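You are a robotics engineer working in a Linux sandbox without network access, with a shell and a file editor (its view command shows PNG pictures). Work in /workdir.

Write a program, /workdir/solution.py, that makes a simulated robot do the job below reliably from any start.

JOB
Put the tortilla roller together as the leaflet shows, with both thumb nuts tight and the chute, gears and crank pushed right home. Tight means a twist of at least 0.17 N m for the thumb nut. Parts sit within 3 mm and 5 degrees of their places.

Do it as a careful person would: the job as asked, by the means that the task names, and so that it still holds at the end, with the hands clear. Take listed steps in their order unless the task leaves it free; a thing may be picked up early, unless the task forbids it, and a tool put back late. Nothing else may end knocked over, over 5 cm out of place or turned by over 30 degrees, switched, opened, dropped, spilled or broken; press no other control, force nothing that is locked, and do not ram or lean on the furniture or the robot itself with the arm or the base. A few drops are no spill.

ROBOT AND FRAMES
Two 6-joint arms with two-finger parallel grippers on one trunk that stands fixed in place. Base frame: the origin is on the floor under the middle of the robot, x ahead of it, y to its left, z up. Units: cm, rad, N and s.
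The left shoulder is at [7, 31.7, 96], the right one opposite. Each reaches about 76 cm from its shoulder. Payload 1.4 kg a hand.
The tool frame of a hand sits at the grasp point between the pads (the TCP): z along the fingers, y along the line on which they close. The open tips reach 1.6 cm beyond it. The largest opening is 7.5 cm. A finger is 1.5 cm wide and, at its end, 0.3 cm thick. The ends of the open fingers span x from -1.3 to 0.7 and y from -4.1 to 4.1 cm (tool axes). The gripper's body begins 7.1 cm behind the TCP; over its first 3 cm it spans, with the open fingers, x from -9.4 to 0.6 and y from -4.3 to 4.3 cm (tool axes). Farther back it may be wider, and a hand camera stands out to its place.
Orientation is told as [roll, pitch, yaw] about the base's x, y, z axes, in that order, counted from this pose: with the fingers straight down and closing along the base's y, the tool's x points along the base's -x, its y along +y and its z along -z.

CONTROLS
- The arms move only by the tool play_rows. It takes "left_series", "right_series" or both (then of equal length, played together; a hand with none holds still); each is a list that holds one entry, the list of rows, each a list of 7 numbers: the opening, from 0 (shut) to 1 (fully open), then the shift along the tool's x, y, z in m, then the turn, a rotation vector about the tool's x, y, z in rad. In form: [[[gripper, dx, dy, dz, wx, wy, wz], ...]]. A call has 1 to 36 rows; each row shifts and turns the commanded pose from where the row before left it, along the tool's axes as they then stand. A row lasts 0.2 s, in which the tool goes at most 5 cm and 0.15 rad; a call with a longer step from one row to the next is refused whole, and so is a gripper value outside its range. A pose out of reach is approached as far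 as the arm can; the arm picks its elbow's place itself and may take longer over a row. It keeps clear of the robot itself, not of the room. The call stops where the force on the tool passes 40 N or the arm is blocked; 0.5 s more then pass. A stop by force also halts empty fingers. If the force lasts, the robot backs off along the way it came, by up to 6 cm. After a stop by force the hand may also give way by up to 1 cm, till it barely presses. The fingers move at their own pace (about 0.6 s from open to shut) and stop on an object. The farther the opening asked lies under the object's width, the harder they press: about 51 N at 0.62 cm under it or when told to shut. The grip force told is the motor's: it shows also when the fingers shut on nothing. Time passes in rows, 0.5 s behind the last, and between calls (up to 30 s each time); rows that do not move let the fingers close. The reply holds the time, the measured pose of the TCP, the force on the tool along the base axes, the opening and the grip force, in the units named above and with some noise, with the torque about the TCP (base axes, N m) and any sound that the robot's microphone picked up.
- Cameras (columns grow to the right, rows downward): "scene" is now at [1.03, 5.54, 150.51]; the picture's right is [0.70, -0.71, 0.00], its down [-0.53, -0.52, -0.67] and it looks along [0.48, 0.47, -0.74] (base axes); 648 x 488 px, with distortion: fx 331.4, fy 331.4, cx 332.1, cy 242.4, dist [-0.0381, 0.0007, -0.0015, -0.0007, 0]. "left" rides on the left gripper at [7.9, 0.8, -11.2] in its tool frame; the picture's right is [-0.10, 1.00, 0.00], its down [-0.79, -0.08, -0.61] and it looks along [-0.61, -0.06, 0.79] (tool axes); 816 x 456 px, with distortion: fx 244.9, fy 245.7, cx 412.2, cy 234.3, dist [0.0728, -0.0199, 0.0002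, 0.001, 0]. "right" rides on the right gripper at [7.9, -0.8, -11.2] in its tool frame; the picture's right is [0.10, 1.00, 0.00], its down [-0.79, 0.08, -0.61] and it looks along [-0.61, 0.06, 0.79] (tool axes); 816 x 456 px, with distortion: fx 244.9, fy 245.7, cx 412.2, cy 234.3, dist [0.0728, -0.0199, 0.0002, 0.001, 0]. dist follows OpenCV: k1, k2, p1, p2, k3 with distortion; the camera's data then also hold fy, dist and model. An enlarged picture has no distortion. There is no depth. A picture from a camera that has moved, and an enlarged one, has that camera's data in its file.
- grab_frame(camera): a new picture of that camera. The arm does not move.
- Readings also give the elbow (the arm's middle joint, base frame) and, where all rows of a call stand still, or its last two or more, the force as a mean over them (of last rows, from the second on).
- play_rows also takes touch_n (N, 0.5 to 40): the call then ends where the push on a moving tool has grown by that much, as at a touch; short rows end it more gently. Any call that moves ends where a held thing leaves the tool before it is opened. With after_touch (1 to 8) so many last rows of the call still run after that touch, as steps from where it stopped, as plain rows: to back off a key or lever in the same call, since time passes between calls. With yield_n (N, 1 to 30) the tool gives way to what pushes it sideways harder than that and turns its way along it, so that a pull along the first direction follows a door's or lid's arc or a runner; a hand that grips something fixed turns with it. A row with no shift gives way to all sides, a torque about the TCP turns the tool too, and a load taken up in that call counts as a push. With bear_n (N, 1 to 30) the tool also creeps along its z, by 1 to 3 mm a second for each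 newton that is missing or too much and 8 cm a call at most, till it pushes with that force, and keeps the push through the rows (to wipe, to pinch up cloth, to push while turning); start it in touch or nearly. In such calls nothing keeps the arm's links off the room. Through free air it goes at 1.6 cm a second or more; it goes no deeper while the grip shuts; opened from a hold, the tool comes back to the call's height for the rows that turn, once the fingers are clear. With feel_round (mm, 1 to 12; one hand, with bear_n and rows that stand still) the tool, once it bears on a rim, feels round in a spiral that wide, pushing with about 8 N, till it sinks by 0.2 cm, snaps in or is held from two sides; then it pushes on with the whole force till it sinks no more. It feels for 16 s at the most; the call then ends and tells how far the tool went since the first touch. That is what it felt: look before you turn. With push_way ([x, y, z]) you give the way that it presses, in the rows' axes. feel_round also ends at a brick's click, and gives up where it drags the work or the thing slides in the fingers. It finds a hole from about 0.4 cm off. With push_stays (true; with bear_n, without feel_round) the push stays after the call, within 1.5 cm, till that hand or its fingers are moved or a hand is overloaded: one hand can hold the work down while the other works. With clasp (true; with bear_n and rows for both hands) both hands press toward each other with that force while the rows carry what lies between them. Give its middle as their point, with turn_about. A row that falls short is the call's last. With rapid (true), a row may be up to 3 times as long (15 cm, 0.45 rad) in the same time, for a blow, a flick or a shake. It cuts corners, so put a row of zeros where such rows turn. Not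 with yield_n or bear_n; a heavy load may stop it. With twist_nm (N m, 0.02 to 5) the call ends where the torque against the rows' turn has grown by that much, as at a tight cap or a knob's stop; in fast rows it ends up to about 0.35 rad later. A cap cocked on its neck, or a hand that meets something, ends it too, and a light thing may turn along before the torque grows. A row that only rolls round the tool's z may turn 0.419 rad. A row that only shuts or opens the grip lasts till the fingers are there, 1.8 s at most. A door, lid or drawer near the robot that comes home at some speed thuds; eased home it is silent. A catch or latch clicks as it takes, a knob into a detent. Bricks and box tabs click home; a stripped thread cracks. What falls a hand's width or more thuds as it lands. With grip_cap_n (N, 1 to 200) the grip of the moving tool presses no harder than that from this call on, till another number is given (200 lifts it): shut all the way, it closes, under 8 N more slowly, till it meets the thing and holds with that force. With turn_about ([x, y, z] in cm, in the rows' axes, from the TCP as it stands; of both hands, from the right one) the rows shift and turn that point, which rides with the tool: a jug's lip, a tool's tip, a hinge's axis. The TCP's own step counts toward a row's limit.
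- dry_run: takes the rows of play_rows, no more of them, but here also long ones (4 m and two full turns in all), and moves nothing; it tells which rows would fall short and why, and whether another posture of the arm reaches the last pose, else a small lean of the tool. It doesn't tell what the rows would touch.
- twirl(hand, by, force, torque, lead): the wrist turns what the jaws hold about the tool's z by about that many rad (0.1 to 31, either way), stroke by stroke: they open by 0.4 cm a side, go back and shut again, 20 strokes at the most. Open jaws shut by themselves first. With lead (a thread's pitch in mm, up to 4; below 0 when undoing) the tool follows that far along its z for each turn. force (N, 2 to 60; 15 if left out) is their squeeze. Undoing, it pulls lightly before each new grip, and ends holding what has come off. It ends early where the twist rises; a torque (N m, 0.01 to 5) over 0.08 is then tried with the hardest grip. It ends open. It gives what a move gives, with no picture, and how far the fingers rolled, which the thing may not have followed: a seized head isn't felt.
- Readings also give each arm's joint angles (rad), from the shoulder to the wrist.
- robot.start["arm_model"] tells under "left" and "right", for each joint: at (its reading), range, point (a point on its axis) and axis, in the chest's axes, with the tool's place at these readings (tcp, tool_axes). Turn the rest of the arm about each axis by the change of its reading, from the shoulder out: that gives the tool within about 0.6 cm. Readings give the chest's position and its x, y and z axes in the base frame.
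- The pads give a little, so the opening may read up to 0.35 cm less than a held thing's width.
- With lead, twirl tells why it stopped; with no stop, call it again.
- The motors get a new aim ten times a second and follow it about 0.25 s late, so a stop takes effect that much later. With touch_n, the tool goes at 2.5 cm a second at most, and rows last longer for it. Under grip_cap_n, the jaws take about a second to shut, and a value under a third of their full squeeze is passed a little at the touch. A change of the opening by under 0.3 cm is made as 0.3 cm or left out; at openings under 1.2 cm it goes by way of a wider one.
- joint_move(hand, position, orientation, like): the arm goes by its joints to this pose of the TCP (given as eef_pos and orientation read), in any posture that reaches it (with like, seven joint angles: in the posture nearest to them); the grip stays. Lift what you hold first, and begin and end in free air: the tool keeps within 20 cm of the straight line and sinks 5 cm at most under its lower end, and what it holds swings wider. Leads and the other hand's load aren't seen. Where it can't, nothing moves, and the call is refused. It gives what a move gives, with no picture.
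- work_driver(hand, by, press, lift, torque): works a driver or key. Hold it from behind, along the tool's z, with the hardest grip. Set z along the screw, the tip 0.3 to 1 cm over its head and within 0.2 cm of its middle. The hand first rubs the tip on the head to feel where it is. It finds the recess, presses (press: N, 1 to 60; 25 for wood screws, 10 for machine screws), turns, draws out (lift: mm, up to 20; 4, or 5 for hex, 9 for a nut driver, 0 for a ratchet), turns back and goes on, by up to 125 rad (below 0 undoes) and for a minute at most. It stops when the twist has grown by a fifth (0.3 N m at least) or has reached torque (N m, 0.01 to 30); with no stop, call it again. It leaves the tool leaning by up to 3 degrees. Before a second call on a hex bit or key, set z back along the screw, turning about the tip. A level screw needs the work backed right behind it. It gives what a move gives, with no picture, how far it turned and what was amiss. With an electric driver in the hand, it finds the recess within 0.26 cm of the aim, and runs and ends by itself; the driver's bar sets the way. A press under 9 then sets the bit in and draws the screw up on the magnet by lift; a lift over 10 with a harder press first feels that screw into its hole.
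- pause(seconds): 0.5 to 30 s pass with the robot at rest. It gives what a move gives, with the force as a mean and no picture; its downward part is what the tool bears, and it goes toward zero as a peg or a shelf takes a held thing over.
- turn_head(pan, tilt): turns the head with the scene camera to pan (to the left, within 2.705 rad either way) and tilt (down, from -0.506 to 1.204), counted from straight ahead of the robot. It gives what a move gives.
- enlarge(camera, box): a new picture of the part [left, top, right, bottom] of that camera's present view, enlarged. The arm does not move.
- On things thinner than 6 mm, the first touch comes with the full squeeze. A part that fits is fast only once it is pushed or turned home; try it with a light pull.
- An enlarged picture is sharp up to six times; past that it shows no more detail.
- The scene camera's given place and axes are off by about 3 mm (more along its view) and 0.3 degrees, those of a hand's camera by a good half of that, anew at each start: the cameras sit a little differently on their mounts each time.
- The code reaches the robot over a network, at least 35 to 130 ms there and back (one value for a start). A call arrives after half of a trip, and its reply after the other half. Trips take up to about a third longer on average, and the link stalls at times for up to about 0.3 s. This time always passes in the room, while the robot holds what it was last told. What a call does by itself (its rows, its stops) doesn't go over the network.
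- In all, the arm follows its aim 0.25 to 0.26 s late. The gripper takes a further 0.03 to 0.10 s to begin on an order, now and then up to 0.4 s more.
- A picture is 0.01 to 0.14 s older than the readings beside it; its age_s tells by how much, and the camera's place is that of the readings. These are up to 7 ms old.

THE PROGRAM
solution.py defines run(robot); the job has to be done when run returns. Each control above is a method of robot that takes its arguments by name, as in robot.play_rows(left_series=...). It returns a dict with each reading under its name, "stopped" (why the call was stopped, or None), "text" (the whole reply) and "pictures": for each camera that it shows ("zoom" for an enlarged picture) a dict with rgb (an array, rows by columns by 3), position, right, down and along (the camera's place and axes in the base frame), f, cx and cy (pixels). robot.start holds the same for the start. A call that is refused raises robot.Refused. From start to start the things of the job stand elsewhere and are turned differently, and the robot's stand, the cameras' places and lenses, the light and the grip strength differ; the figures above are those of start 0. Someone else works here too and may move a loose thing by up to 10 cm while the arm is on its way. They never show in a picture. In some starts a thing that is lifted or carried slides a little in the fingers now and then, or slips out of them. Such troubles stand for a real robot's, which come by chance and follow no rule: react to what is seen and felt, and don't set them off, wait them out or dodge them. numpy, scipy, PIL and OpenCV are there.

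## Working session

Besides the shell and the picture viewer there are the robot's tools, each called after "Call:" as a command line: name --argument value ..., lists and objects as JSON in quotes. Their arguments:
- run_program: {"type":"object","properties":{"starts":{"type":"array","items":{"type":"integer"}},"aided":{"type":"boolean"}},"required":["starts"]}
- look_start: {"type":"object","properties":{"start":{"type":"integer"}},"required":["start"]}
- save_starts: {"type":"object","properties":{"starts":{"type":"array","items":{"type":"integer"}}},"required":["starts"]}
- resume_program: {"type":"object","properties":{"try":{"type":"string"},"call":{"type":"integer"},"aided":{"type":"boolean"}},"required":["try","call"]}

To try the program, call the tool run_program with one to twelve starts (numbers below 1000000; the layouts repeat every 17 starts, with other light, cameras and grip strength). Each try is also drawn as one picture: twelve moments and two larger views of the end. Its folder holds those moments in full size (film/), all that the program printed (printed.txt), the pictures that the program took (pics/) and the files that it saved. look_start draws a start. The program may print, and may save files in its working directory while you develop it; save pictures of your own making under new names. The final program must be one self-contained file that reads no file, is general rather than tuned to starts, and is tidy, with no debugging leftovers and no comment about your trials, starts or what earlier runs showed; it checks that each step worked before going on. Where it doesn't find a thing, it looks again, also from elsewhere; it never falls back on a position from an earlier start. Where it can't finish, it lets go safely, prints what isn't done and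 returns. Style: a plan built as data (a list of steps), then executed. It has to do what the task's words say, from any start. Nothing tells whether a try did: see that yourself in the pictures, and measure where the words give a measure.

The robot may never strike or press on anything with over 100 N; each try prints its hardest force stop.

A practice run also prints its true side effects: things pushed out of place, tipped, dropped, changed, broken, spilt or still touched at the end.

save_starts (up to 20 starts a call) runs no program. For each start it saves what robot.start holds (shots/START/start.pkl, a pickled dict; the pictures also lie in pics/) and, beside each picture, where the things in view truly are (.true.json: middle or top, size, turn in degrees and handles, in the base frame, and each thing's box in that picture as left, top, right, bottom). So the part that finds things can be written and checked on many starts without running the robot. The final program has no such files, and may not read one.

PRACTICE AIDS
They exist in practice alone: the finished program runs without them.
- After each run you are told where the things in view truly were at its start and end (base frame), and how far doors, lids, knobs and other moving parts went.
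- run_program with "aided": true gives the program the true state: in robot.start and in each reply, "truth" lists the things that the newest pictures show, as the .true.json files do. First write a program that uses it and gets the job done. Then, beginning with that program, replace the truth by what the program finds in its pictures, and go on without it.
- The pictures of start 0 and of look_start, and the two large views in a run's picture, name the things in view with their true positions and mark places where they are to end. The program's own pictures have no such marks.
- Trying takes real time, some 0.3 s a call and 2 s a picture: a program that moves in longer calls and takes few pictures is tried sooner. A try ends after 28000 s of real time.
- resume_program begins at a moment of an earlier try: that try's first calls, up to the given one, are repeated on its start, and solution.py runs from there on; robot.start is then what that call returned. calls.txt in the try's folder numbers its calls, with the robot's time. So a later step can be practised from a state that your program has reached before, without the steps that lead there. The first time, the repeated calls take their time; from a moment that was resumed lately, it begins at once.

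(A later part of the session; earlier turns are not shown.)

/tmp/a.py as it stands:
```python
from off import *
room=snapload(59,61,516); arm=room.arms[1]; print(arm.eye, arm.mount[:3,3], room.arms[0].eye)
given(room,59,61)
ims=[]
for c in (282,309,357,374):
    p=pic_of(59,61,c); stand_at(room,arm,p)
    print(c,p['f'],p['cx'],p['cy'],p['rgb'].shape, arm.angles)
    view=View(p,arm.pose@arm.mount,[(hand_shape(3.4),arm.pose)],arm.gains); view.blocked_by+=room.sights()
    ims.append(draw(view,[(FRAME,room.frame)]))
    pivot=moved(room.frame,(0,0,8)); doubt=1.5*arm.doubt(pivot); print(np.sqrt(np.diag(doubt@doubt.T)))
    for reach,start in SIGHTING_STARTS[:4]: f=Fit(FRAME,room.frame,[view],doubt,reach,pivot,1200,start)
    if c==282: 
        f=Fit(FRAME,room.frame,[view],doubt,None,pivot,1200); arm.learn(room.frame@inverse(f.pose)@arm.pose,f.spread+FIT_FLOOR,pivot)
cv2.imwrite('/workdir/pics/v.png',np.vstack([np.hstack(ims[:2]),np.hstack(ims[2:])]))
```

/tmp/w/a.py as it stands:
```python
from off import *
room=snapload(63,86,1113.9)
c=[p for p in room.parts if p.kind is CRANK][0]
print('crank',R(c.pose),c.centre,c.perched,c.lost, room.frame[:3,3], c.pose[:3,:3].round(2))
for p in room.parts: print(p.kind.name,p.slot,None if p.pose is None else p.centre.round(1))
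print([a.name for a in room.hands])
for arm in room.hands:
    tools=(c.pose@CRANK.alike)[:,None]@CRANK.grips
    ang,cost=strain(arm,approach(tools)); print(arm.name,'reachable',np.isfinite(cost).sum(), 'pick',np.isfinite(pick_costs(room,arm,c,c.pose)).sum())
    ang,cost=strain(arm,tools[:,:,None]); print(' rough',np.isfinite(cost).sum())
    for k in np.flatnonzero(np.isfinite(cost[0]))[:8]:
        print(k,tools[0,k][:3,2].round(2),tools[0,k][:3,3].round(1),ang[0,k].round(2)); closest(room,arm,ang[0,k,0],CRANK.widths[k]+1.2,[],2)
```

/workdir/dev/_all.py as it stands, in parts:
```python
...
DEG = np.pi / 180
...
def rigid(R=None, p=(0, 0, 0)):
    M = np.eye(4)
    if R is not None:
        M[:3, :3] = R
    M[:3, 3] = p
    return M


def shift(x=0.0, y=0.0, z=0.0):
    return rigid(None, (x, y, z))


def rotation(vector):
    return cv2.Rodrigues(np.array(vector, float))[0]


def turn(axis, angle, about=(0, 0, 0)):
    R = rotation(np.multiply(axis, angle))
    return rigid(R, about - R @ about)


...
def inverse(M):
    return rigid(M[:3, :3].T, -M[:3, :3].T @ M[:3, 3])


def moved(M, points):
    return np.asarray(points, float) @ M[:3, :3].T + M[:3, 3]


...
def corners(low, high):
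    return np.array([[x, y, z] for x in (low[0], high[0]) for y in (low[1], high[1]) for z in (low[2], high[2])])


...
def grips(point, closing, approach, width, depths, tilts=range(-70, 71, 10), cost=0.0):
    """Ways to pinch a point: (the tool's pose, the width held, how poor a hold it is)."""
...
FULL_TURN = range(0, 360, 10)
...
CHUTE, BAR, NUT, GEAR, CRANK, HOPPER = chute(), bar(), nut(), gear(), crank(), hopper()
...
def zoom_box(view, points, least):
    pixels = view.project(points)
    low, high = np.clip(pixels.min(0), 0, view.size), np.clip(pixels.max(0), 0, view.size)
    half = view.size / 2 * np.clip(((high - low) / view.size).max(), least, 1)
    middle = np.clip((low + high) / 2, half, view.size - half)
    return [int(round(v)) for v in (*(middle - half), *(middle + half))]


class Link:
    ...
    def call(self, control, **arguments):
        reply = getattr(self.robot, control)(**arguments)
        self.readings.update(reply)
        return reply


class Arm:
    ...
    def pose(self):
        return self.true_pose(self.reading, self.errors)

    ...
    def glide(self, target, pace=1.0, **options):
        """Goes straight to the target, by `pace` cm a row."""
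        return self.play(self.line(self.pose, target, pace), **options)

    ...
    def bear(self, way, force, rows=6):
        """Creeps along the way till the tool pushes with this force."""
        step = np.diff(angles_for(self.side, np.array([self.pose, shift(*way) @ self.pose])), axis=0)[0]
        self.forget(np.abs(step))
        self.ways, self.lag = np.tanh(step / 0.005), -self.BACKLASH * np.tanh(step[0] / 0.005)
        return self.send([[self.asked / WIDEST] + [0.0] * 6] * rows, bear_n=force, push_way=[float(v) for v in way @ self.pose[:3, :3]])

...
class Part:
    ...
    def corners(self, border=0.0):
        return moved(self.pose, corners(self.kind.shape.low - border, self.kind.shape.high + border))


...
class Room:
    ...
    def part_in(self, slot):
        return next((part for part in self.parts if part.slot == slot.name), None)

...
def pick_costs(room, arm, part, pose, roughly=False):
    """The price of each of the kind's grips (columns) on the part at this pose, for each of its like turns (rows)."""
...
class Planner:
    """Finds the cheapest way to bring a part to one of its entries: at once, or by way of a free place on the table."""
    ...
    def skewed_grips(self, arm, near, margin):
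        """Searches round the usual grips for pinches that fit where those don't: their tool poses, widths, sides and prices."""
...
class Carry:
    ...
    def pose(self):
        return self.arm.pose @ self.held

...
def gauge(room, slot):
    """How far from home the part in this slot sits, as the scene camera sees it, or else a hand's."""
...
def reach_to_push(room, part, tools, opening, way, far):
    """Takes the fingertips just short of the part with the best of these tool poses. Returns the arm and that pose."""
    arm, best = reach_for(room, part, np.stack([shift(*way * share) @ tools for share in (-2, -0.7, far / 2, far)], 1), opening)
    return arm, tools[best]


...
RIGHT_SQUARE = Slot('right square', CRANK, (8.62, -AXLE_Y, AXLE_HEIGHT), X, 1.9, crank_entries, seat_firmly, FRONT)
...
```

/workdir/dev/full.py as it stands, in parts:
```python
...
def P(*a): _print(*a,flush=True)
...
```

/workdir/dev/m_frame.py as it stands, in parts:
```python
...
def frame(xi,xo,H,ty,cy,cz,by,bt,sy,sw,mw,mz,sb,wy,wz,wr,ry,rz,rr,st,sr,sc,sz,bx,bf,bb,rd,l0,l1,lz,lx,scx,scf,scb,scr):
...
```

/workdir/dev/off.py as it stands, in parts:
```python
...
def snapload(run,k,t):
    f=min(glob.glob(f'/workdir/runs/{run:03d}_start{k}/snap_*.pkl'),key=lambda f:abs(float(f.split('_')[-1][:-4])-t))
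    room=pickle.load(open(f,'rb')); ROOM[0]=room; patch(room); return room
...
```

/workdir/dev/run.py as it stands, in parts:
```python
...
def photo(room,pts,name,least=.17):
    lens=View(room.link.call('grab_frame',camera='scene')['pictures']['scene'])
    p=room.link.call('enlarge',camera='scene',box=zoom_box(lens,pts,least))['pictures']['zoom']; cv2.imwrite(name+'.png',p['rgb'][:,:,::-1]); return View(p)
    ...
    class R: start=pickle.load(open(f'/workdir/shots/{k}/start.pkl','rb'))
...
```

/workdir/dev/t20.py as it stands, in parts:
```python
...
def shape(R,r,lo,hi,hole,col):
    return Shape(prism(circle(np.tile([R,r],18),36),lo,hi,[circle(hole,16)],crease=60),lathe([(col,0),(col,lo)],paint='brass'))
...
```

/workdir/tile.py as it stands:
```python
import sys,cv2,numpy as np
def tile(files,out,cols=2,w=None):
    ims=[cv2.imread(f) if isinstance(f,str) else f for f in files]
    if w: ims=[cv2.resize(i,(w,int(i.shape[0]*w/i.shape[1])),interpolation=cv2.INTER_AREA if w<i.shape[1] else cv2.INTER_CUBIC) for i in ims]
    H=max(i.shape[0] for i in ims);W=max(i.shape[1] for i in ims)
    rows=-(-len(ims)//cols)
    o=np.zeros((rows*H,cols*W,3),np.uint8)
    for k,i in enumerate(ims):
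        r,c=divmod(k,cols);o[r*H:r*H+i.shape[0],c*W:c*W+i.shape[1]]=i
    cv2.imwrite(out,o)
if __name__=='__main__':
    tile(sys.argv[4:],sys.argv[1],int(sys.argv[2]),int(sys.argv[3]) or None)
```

View /workdir/runs/063_start86/film/11_1172s.png

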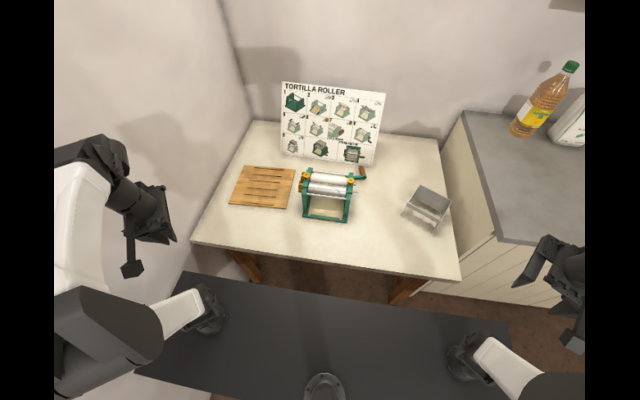

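```bash
cd /tmp/w; echo $PYTHONPATH; PYTHONPATH=/workdir/dev:$PYTHONPATH python a.py; cd /workdir; cat src/f_room.py
```

```text
crank [ 7.15 10.71  1.1 ] [-60.4 -81.6  81.5] [70.083 -0.505 75.106] False False [55.171  8.705 74.   ] [[ 0.95  0.   -0.3 ]
 [ 0.3  -0.    0.95]
 [ 0.   -1.   -0.  ]]
leaflet None [81.9 12.8 88.9]
board None [57.5 36.  74.7]
chute base [54.1  8.7 78.1]
hopper None [ 55.3 -28.3  77.9]
plain roller rear [57.3  9.  83.5]
forming roller front [53.1  8.5 83.5]
crank None [70.1 -0.5 75.1]
bar left wall [55.1 16.5 85.2]
bar right wall [55.2  0.9 85.2]
gear front square [53.  18.1 83.5]
gear rear square [57.2 18.2 83.5]
nut right stud [55.2  0.9 87. ]
nut left stud [55.1 16.5 87. ]
['left', 'right']
left reachable 8 pick 0
 rough 8
56 [ 0.3  -0.94 -0.17] [67.1  0.3 75. ] [[-0.26  1.6   0.64 -0.35  0.99  0.27]]
    (np.float64(-5.43), 'frame', np.int64(116), '', [-8.3, 0.5, 10.6])
    (np.float64(-4.82), 'gear10', np.int64(116), '', [-8.3, 0.5, 10.6])
128 [ 0.3  -0.94 -0.17] [67.4 -0.6 75. ] [[-0.27  1.66  0.52 -0.3   0.97  0.26]]
    (np.float64(-5.72), 'frame', np.int64(116), '', [-7.4, 0.8, 10.5])
    (np.float64(-4.53), 'bar7', np.int64(116), '', [-7.4, 0.8, 10.5])
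198 [0.95 0.3  0.  ] [66.9  2.  75. ] [[-0.63  1.62  0.83 -0.89 -0.94  0.  ]]
    (np.float64(-3.54), 'worktop', np.int64(113), [4.0, 0.0, -12.6, 1.6], [10.5, -0.3, -3.1])
    (np.float64(-2.53), 'forming roller5', np.int64(118), '', [11.7, -4.2, 10.9])
200 [ 0.94  0.3  -0.17] [66.9  2.  75.1] [[-0.62  1.48  0.91 -0.54 -0.9  -0.22]]
    (np.float64(-3.91), 'worktop', np.int64(114), [6.0, 0.0, -12.6, 1.6], [10.8, -1.2, -2.6])
    (np.float64(-2.88), 'forming roller5', np.int64(117), '', [11.4, -3.2, 8.4])
202 [ 0.9   0.28 -0.34] [67.   2.  75.3] [[-0.6   1.44  0.81 -0.15 -0.83 -0.41]]
    (np.float64(-5.04), 'worktop', np.int64(110), [8.5, 0.0, -12.2, 2.8], [11.0, -2.0, -2.5])
    (np.float64(-3.77), 'plain roller4', np.int64(107), [-4.4, 0.0, -12.0, 3.5], [9.7, 2.4, 9.6])
270 [0.95 0.3  0.  ] [67.2  2.  75. ] [[-0.63  1.63  0.81 -0.88 -0.93  0.  ]]
    (np.float64(-3.54), 'worktop', np.int64(113), [4.0, 0.0, -12.6, 1.6], [10.4, -0.1, -3.1])
    (np.float64(-2.74), 'forming roller5', np.int64(118), '', [11.6, -4.0, 10.9])
272 [ 0.94  0.3  -0.17] [67.2  2.  75.1] [[-0.61  1.49  0.89 -0.53 -0.9  -0.22]]
    (np.float64(-3.91), 'worktop', np.int64(114), [6.0, 0.0, -12.6, 1.6], [10.7, -0.9, -2.6])
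    (np.float64(-3.06), 'forming roller5', np.int64(117), '', [11.3, -3.0, 8.4])
274 [ 0.9   0.28 -0.34] [67.2  2.  75.3] [[-0.59  1.45  0.79 -0.14 -0.83 -0.41]]
    (np.float64(-5.04), 'worktop', np.int64(110), [8.5, 0.0, -12.2, 2.8], [11.0, -1.8, -2.5])
    (np.float64(-3.53), 'plain roller4', np.int64(107), [-4.4, 0.0, -12.0, 3.5], [9.6, 2.6, 9.6])
right reachable 12 pick 0
 rough 12
198 [0.95 0.3  0.  ] [66.9  2.  75. ] [[ 0.54  1.49  1.16 -1.08  0.23 -0.  ]]
    (np.float64(-3.54), 'worktop', np.int64(113), [4.0, 0.0, -12.6, 1.6], [10.5, -0.3, -3.1])
    (np.float64(-2.53), 'forming roller5', np.int64(118), '', [11.7, -4.2, 10.9])
200 [ 0.94  0.3  -0.17] [66.9  2.  75.1] [[ 0.54  1.38  1.19 -0.82  0.23  0.04]]
    (np.float64(-3.91), 'worktop', np.int64(114), [6.0, 0.0, -12.6, 1.6], [10.8, -1.2, -2.6])
    (np.float64(-2.88), 'forming roller5', np.int64(117), '', [11.4, -3.2, 8.4])
202 [ 0.9   0.28 -0.34] [67.   2.  75.3] [[ 0.53  1.32  1.11 -0.51  0.21  0.08]]
    (np.float64(-5.04), 'worktop', np.int64(110), [8.5, 0.0, -12.2, 2.8], [11.0, -2.0, -2.5])
    (np.float64(-3.77), 'plain roller4', np.int64(107), [-4.4, 0.0, -12.0, 3.5], [9.7, 2.4, 9.6])
204 [ 0.83  0.26 -0.5 ] [67.   2.  75.4] [[ 0.52  1.34  0.91 -0.14  0.19  0.11]]
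    (np.float64(-3.0), 'bar8', np.int64(107), [-4.4, 0.0, -12.0, 3.5], [9.2, 3.9, 11.3])
    (np.float64(-2.79), 'frame', np.int64(107), [-4.4, 0.0, -12.0, 3.5], [9.2, 3.9, 11.3])
270 [0.95 0.3  0.  ] [67.2  2.  75. ] [[ 0.54  1.5   1.14 -1.07  0.23 -0.  ]]
    (np.float64(-3.54), 'worktop', np.int64(113), [4.0, 0.0, -12.6, 1.6], [10.4, -0.1, -3.1])
    (np.float64(-2.74), 'forming roller5', np.int64(118), '', [11.6, -4.0, 10.9])
272 [ 0.94  0.3  -0.17] [67.2  2.  75.1] [[ 0.53  1.39  1.17 -0.81  0.23  0.04]]
    (np.float64(-3.91), 'worktop', np.int64(114), [6.0, 0.0, -12.6, 1.6], [10.7, -0.9, -2.6])
    (np.float64(-3.06), 'forming roller5', np.int64(117), '', [11.3, -3.0, 8.4])
274 [ 0.9   0.28 -0.34] [67.2  2.  75.3] [[ 0.53  1.33  1.09 -0.5   0.21  0.08]]
    (np.float64(-5.04), 'worktop', np.int64(110), [8.5, 0.0, -12.2, 2.8], [11.0, -1.8, -2.5])
    (np.float64(-3.53), 'plain roller4', np.int64(107), [-4.4, 0.0, -12.0, 3.5], [9.6, 2.6, 9.6])
276 [ 0.83  0.26 -0.5 ] [67.2  2.1 75.4] [[ 0.52  1.35  0.88 -0.13  0.19  0.11]]
    (np.float64(-3.04), 'bar8', np.int64(107), [-4.4, 0.0, -12.0, 3.5], [9.1, 4.2, 11.3])
    (np.float64(-2.87), 'frame', np.int64(107), [-4.4, 0.0, -12.0, 3.5], [9.1, 4.2, 11.3])


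# ---------------------------------------------------------------- the room, and ways through it

class Trouble(Exception):
    """Something went otherwise than planned."""


class Part:
    """A thing and where it is taken to be. It may sit in a slot, be perched on the machine, or have got lost from that place."""

    def __init__(self, kind, pose=None):
        self.kind, self.pose, self.slot, self.perched, self.lost = kind, pose, None, False, False

    @property
    def solids(self):
        return placed(self.kind.solids, self.pose)

    @property
    def centre(self):
        return moved(self.pose, self.kind.middle)

    def corners(self, border=0.0):
        return moved(self.pose, corners(self.kind.shape.low - border, self.kind.shape.high + border))


ROBOT_SOLIDS = [box((-20, -41, 0), (16, 41, 89)), rod(8, 89, 160, (-1, 0))]
WORKTOP = [box((-60, -26, -5), (60, 60, -0.3)), box((-80, -80, -74), (-46.4, 60, 120)), box((54, -60, -74), (90, 60, 18))]
BACKDROP = [box((-32, 0, 0), (32, 20, 32), shift(0, 14, 0) @ turn(X, -20 * DEG))]


class Room:
    """Where the frame, the parts and the arms are; `hands` are the arms that are ready for work. It also recalls
    which kinds may have toppled, where each was sought in vain, how often each was wanted and not to be seen,
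    the tool poses at which a hold has failed, and the spots of the table that the head could not see."""

    def __init__(self, link):
        self.link, self.head, self.arms = link, Head(link), [Arm(link, name) for name in SIDES]
        self.frame, self.board, self.leaflet = None, Part(BOARD), Part(LEAFLET)
        self.parts = [self.leaflet, self.board, *map(Part, (CHUTE, HOPPER, PLAIN, FORMING, CRANK, BAR, BAR, GEAR, GEAR, NUT, NUT))]
        self.hands, self.carry, self.done = [], None, set()
        self.toppled, self.missed_at, self.wanted = set(), collections.defaultdict(list), collections.Counter()
        self.poor_holds, self.unseen = [], np.zeros((0, 3))

    def part_in(self, slot):
        return next((part for part in self.parts if part.slot == slot.name), None)

    def ground(self, point):
        on_board = self.board.pose is not None and (np.abs(moved(inverse(self.board.pose), point))[:2] < BOARD.shape.high[:2]).all()
        return TABLE + BOARD_TOP * on_board

    def obstacles(self, arm, without=(), more=()):
        solids = ROBOT_SOLIDS + list(more)
        if self.frame is not None:
            solids = solids + placed(WORKTOP + FRAME_SOLIDS + BACKDROP * (self.leaflet.pose is None), self.frame)
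        solids = solids + [solid for part in self.parts if part.pose is not None and part not in without for solid in part.solids]
        return Obstacles(solids + [solid for other in self.arms if arm not in (None, other) for solid in other.solids()])

    def sights(self, without=()):
        return [(part.kind.shape, part.pose) for part in self.parts if part.pose is not None and part not in without]

    def arm_balls(self):
        balls = [arm.silhouette(arm.angles, arm.opening) for arm in self.arms]
        return np.vstack([centres for centres, _ in balls]), np.concatenate([radii for _, radii in balls]) + 0.25

    def scene(self, points, without=(), least=0.17):
        """A scene picture of these points that knows what stands in the way."""
        view = self.head.look(points, least)
        view.blocked_by, view.balls = self.sights(without), self.arm_balls()
        return view


def clearance(arm, angles, opening, obstacles, load=None, far=2.0, margin=0.0):
    """The least gap between the obstacles and the arm with its load (points in the tool's axes), for a stack of angles.
    All but the fingers count as thicker by the margin."""
    centres, radii = arm.balls(angles, opening)
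    radii = radii + margin * (radii >= 1.4)
    least = np.minimum(*((obstacles.distance(centres[..., some, :], far + radii[some].max()) - radii[some]).min(-1)
                         for some in (radii < 1.4, radii >= 1.4)))
    if load is not None:
        tools = links(arm.side, angles)[-1]
        points = load @ np.swapaxes(tools[..., :3, :3], -1, -2) + tools[..., None, :3, 3]
        least = np.minimum(least, obstacles.distance(points, far).min(-1))
    return least


def raised(arm, angles, up, back):
    """Joint angles with the hand higher and nearer, and leaning forward as far as the wrist needs it."""
    outward = np.array([np.cos(angles[0]), np.sin(angles[0]), 0])
    pose = shift(*(up * Z - back * outward)) @ links(arm.side, angles)[-1]
    options = angles_for(arm.side, np.array([turn(np.cross(outward, Z), lean, pose[:3, 3]) @ pose for lean in np.arange(12) * 0.08]))
    return list(options[arm.slack(options) > 0.04][:1])


def shortest(nodes, free):
    """The shortest way from the first of these joint angles to the second by free straight ways between them, or None."""
    lengths = np.linalg.norm((np.array(nodes)[:, None] - np.array(nodes)) * JOINT_LEVERS, axis=2) + 3
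    proven = np.zeros(lengths.shape, bool)
    while (before := dijkstra(lengths, indices=1, return_predecessors=True)[1])[0] >= 0:
        way = [0]
        while way[-1] != 1:
            way.append(before[way[-1]])
        for a, b in zip(way, way[1:]):
            if not proven[a, b] and not free(nodes[a], nodes[b]):
                lengths[a, b] = lengths[b, a] = np.inf
                break
            proven[a, b] = proven[b, a] = True
        else:
            return [nodes[k] for k in way]
    return None


def roam(arm, start, end, free):
    """Grows a tree of free ways from either end till the two meet. Returns the joint angles on the way between."""
    trees, chance = ([[start]], [[end]]), np.random.default_rng(0)
    for k in range(1500):
        own, other = trees[k % 2], trees[1 - k % 2]
        way = own[int(len(own) * chance.random() ** 0.5)]
        step = way[-1] + chance.normal(size=6) * chance.choice([1.5, 4, 9]) / JOINT_LEVERS
        if arm.slack(step) > 0.04 and free(way[-1], step):
            own.append(way + [step])
            for rest in (min(other, key=lambda rest: norm((rest[-1] - step) * JOINT_LEVERS)), other[-1]):
                if free(step, rest[-1]):
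                    return own[-1][1:] + rest[1:]
    return []


def route(arm, start, end, opening, obstacles, load=None, gap_wanted=1.8):
    """A short list of joint angles from start to end with free straight ways between them, or None."""
    ends = np.array([start, end])
    room_at_ends = np.minimum(clearance(arm, ends, opening, obstacles, load), gap_wanted)
    centres_at_ends = arm.balls(ends, opening)[0]

    def free(a, b):
        angles = np.linspace(a, b, int(norm((b - a) * JOINT_LEVERS) / 1.2) + 3)
        away = np.linalg.norm(arm.balls(angles, opening)[0][:, None, 0] - centres_at_ends[:, 0], axis=2)
        needed = np.minimum((room_at_ends - 0.1 - 0.3 * np.abs(room_at_ends) + 0.15 * away).min(1), gap_wanted)
        return (clearance(arm, angles, opening, obstacles, load) >= needed).all()

    nodes = list(angles_for(arm.side, links(arm.side, ends)[-1] @ shift(z=-6)))
    for angles in (start, end, (start + end) / 2):
        for up, back in ((2, 0), (5, 0), (9, 0), (14, 0), (20, 4), (2, 5), (8, 7), (14, 12), (24, 15)):
            nodes += raised(arm, angles, up, back)
    nodes = [start, end] + [angles for angles in nodes if arm.slack(angles) > 0.04 and free(angles, angles)]
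    return shortest(nodes, free) or shortest(nodes + roam(arm, start, end, free), free)
```

```bash
cd /workdir; grep -n "def photo" -A8 dev/run.py; cat dev/t_home.py; cat > dev/t_crank.py <<'E'
slot=RIGHT_SQUARE
part, way = room.part_in(slot), -room.frame[:3, :3] @ slot.out
far=0.2
face = part.pose[:3, 3] - way * 2.2
downs = [rotation(way * tilt * DEG) @ -Z for tilt in range(-70, 71, 5)]
tools = np.array([rigid(np.array([way, np.cross(z, way), z]).T, face) @ turn(Y, lean * DEG) @ shift(-0.6, 0, -1.45)
                  for z in downs for lean in (15, 25, 35, 45)])
arm, tool = reach_to_push(room, part, tools, 1.4, way, far)
def tip(): return moved(inverse(room.frame)@arm.pose,(0.6,0,1.45)).round(2)
def shots(tag):
    P(tag,'tip',tip(),R(arm.pose),arm.force)
    photo(room,face+corners((-3,-3,-3),(3,3,3)),tag)
    arm.lens.pose=arm.pose@arm.mount
    p=room.link.call('enlarge',camera=arm.name,box=zoom_box(arm.lens,face+corners((-3,-3,-3),(3,3,3)),0.17))['pictures']['zoom']
    cv2.imwrite(tag+'_h.jpg',p['rgb'][:,:,::-1])
P('tool',R(tool), (inverse(room.frame)@tool)[:3,:3].round(2))
shots('a')
arm.bear(way, 14, 12)
shots('b')
arm.bear(way, 1, 4)
shots('c')
arm.glide(shift(*-way * 2) @ arm.pose, 0.6)
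gauge(room,slot)
E
echo '{"setbacks":3,"verb":1,"cap":2600,"test":"t_crank.py"}' > dev/opt.json
cd /tmp/w; cat > b.py <<'E'
from off import *
room=snapload(63,86,1113.9)
c=[p for p in room.parts if p.kind is CRANK][0]
end=(0,-6.6)
import lib
for name,ways in dict(disc=grips((0.7,*end),Z,Y,2.15,(0.7,),FULL_TURN,3),h17=grips((1.7,*end),Z,Y,2.15,(0.7,),FULL_TURN,3),arm=grips((0.7,0,-4.6),X,Y,1.0,(0.8,),FULL_TURN,3)).items():
    g0=CRANK.grips,CRANK.widths,CRANK.costs
    CRANK.grips,CRANK.widths,CRANK.costs=(np.array([w[k] for w in ways]) for k in range(3))
    for arm in room.hands:
        pc=pick_costs(room,arm,c,c.pose)
        t=time.time(); r=Planner(room,c).skewed_grips(arm,None,0.35)
        print(name,arm.name,np.isfinite(pc).sum(),pc.min().round(1),'skewed',len(r[0]),r[3][:2].round(1),round(time.time()-t,1))
    CRANK.grips,CRANK.widths,CRANK.costs=g0
E
PYTHONPATH=/workdir/dev:$PYTHONPATH python b.py
```

```text
42:def photo(room,pts,name,least=.17):
43-    lens=View(room.link.call('grab_frame',camera='scene')['pictures']['scene'])
44-    p=room.link.call('enlarge',camera='scene',box=zoom_box(lens,pts,least))['pictures']['zoom']; cv2.imwrite(name+'.png',p['rgb'][:,:,::-1]); return View(p)
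45-def guarded(f):
46-    def run(robot):
47-        try: f(robot)
48-        except Exception: traceback.print_exc(file=sys.stdout)
49-        pickle.dump(LOG,open('learn.pkl','wb'))
50-    return run
def where(slot):
    part=room.part_in(slot); view=view_from_head(room,part); f=fit_in_slot(room,slot,view)
    return moved(inverse(room.frame),f.pose[:3,3]).round(2), round(f.match,2)
def report(tag,slots):
    P('##',tag,[(s.name,*where(s)) for s in slots])
report('start',[BASE,REAR,FRONT,REAR_SQUARE,FRONT_SQUARE,RIGHT_SQUARE])
for slot in (REAR_SQUARE,FRONT_SQUARE,RIGHT_SQUARE):
    part,way=room.part_in(slot),-room.frame[:3,:3]@slot.out
    push_hub(room,part,way,0.1,4.5)
    report('hard push '+slot.name,[slot,slot.shaft])
for slot in (RIGHT_SQUARE,REAR_SQUARE):
    part,way=room.part_in(slot),room.frame[:3,:3]@slot.out
    try:
        hold=Planner(room,part,slot.entries(part.pose)).hold(room.hands)
        arm=hold.arm; tool=part.pose@hold.same@hold.grip
        arm.grip(hold.width+1.2); go_to(room,arm,tool@shift(z=-3)); sight(room,arm); arm.home_in(tool@shift(z=-1.5)); sight(room,arm); arm.home_in(tool,0.1); arm.grip(0)
        for n in (2,4,7,10,15):
            arm.bear(way,n,3); P('## pull',slot.name,n,moved(inverse(room.frame),arm.pose[:3,3]).round(2),arm.force,arm.opening)
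            if norm((arm.pose-tool)[:3,3])>0.9: break
        arm.bear(way,1,2); arm.grip(hold.width+1); arm.glide(arm.pose@shift(z=-3))
        report('pulled '+slot.name,[slot,slot.shaft])
    except Trouble as e: P('##',e)
disc left 0 inf skewed 0 [] 1.1
disc right 0 inf skewed 7 [4.6 4.7] 1.7
h17 left 0 inf skewed 0 [] 1.0
h17 right 0 inf skewed 2 [3.  3.1] 1.6
arm left 0 inf skewed 0 [] 1.4
arm right 0 inf skewed 0 [] 2.1
```

Call:
resume_program --try "063_start81" --call 689

```text
start 81: the program ran to its end; ended at 1132 s after 22 calls; force stops 0; side effects: none; picture: runs/064_start81/film.png
truly, at the start (base frame, cm): tortilla chute middle [69.0, -22.0, 76.9], turned -105.0 degrees; plain roller middle [70.7, 15.9, 76.0], turned -99.0 degrees; forming roller middle [53.2, 23.5, 76.8], turned -90.0 degrees; bearing bar middle [52.0, -14.7, 75.0], turned -99.0 degrees; bearing bar middle [40.8, 4.0, 75.0], turned 175.0 degrees; roller gear middle [45.7, 27.2, 76.8], turned -90.0 degrees; roller gear middle [37.2, 19.1, 76.0], turned 43.0 degrees; roller crank middle [47.6, -27.6, 75.1], turned -58.0 degrees; dough hopper middle [63.1, -39.6, 77.9], turned -178.0 degrees; thumb nut middle [35.3, -4.7, 74.8], turned 74.0 degrees; thumb nut middle [38.5, -21.3, 74.8], turned 177.0 degrees; drying board middle [52.9, 23.7, 74.7], turned -90.0 degrees
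truly, at the end (base frame, cm): tortilla chute middle [53.5, -1.8, 78.1], turned -90.0 degrees; plain roller middle [56.6, -1.7, 83.5], turned -90.0 degrees; forming roller middle [52.4, -2.3, 83.5], turned -90.0 degrees; bearing bar middle [54.5, -9.9, 85.2], turned -86.0 degrees; bearing bar middle [54.5, 5.7, 85.2], turned 93.0 degrees; roller gear middle [56.7, 7.5, 83.4], turned 91.0 degrees; roller gear middle [52.4, 7.4, 83.4], turned -90.0 degrees; roller crank middle [55.5, -14.2, 84.4], turned -90.0 degrees; dough hopper middle [63.1, -39.6, 77.9], turned -178.0 degrees; thumb nut middle [54.5, 5.8, 87.0], turned 131.0 degrees; thumb nut middle [54.5, -9.8, 87.0], turned 85.0 degrees; drying board middle [52.9, 23.7, 74.7], turned -90.0 degrees
time 1111.4 /workdir/runs/063_start81/snap_1111.4.pkl
resumed from /workdir/runs/063_start81/snap_1111.4.pkl
== end (call 709, t=1130, real 959)
undone 5
```

```bash
cd /workdir; grep -v "fit#" runs/064_start81/log.txt | cut -c1-200; d=runs/064_start81; python tile.py pics/v.png 3 520 $d/a.png $d/b.png $d/c.png $d/a_h.jpg $d/b_h.jpg $d/c_h.jpg
```

```text
   call690 right {} p=[19.79, -38.65, 102.32] f=[0.0, 0.5, -0.9] tq=[0.0, 0.0, 0.03] o=1.41 g=0.0  
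   call691 right {} p=[51.71, -16.34, 83.36] f=[-2.8, 0.0, 2.5] tq=[-0.04, -0.05, -0.01] o=1.41 g=0.1  
   call692 right {} p=[51.68, -16.29, 83.38] f=[-0.7, -0.3, 1.7] tq=[0.01, -0.03, 0.02] o=1.41 g=0.1  
   call694 right {} p=[51.66, -14.7, 83.45] f=[0.3, 0.1, -0.7] tq=[0.03, 0.03, 0.02] o=1.41 g=0.1  
   call695 right {} p=[51.93, -14.98, 83.56] f=[-0.9, 0.3, -0.9] tq=[0.0, -0.05, 0.01] o=1.41 g=0.2  
tool [12.14 -2.86  9.86] [  25.2 -125.2  -79.8] [[-0.82 -0.   -0.57]
 [-0.52  0.42  0.74]
 [ 0.24  0.91 -0.35]]
a tip [11.47 -1.99  9.57] [12.8  -2.75  9.93] [  25.4 -125.2  -79.7] [-0.9  0.3 -0.9]
   call699 right {'bear_n': 14} p=[53.14, -13.22, 82.79] f=[-1.5, -11.3, -0.5] tq=[0.01, -0.02, 0.02] o=1.45 g=1.9  
b tip [10.03 -0.58  8.77] [11.24 -1.48  9.19] [  20.6 -130.8  -82.6] [ -1.5 -11.3  -0.5]
   call703 right {'bear_n': 1} p=[53.08, -13.48, 82.86] f=[6.7, -2.9, -4.2] tq=[-0.04, 0.0, -0.09] o=1.44 g=1.8  
c tip [10.27 -0.65  8.84] [11.5  -1.53  9.26] [  21.1 -130.1  -82.1] [ 6.7 -2.9 -4.2]
   call707 right {} p=[52.26, -14.43, 83.32] f=[-0.2, -1.7, 0.6] tq=[-0.02, 0.06, -0.04] o=1.41 g=0.1  
   call708 right {} p=[19.71, -39.26, 101.84] f=[1.7, -0.3, 0.2] tq=[0.02, 0.0, -0.02] o=1.41 g=0.1  
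== end (call 709, t=1130, real 959)
{'play_rows': 19, 'n_play_rows': 9, 'enlarge': 7, 'n_enlarge': 9, 'grab_frame': 4, 'n_grab_frame': 4} cpu 3
```

View /workdir/pics/v.png

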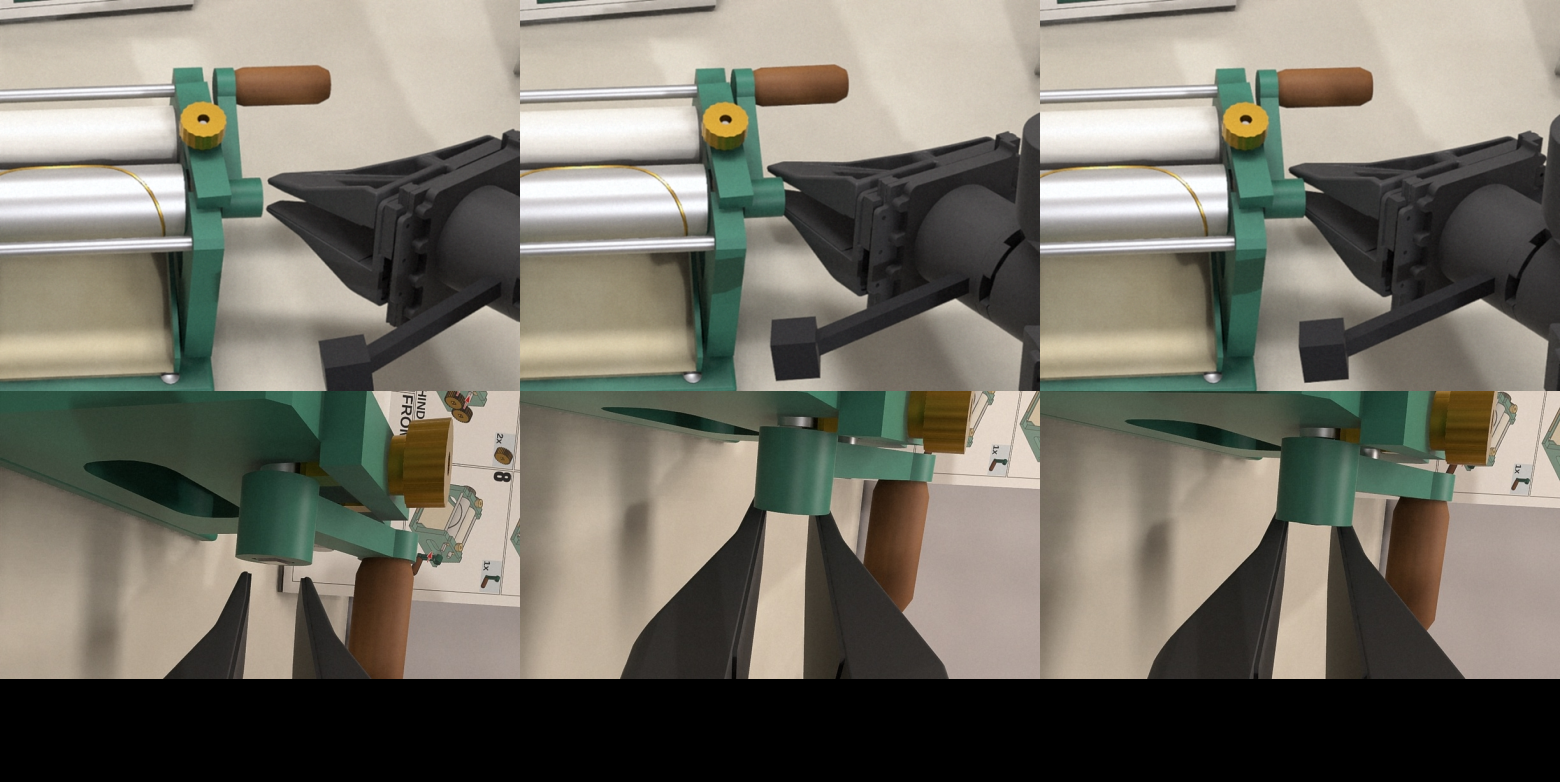

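```bash
cd /workdir; python - <<'E'
import cv2
d='runs/064_start81/'
a=cv2.imread(d+'b_h.jpg'); b=cv2.imread(d+'a_h.jpg'); c=cv2.imread(d+'a.png'); print(a.shape,c.shape)
import numpy as np
h,w=a.shape[:2]
A=cv2.resize(a[0:h//2,w//3:w//3+w*4//10],(800,560),interpolation=cv2.INTER_CUBIC)
h,w=c.shape[:2]
C=cv2.resize(c[h//8:h//8+h//2,w//5:w//5+w*4//10],(600,560),interpolation=cv2.INTER_CUBIC)
cv2.imwrite('pics/v.png',np.hstack([A,C]))
E
grep -n "gauge\|let go" runs/063_start81/log.txt | cut -c1-120 | head -40
```

```text
(453, 816, 3) (488, 648, 3)
78:  let go [18.04 -1.    0.01] [ 0.1  0.2 -0. ]
144:  let go [-0.03 -6.49  1.26] [-0.5 -0.  -0.1]
167: gauge base 5.42
199: gauge base 0.04
224:  let go [-19.37  14.38   2.22] [ -0.5  -0.4 -10.5]
248:  let go [-24.7   12.53   1.73] [-7.   0.1 12.5]
308:  let go [0.05 2.1  9.67] [10.1  0.1  0.1]
320: gauge rear 0.13
373:  let go [ 0.07 -2.04 11.2 ] [17.3 -0.1  0.1]
385: gauge front 0.19
411:  let go [ -1.88 -17.09   0.1 ] [0.2 0.2 0.2]
464:  let go [-7.79  0.   10.46] [-0.1  0.  -0.2]
474: gauge left wall 0.06
491:  let go [16.82 -2.55 -0.04] [-0.1 -0.2 -9.6]
568:  let go [ 7.78  0.01 10.54] [-0.1  0.6  2.6]
578: gauge right wall 0.07
640:  let go [-7.93 -0.06 12.86] [ 0.1  0.1 34.9]
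651: gauge left stud 0.66
736: gauge left stud 0.04
782:  let go [ 7.74 -0.07 12.91] [   0.4    0.5 -125.1]
793: gauge right stud 0.63
885: gauge right stud 0.04
976:  let go [-9.61  2.28  9.38] [  -0.4  102.6 -147.3]
990: gauge rear square 0.17
1012: gauge rear square 0.10
1095:  let go [-9.31 -2.07  9.41] [   4.  -167.2   60.4]
1109: gauge front square -0.01
1131: gauge front square -0.10
1216:  let go [ 8.77 -2.15  9.54] [139.2  -0.5   0.2]
1260: gauge right square 0.21
1313: gauge right square 0.21
1364: gauge right square 0.28
1415: gauge right square 0.29
1471: gauge right square 0.20
1522: gauge right square 0.27
1574: gauge right square 0.29
1630: gauge right square 0.20
1681: gauge right square 0.28
1732: gauge right square 0.28
1788: gauge right square 0.20
```

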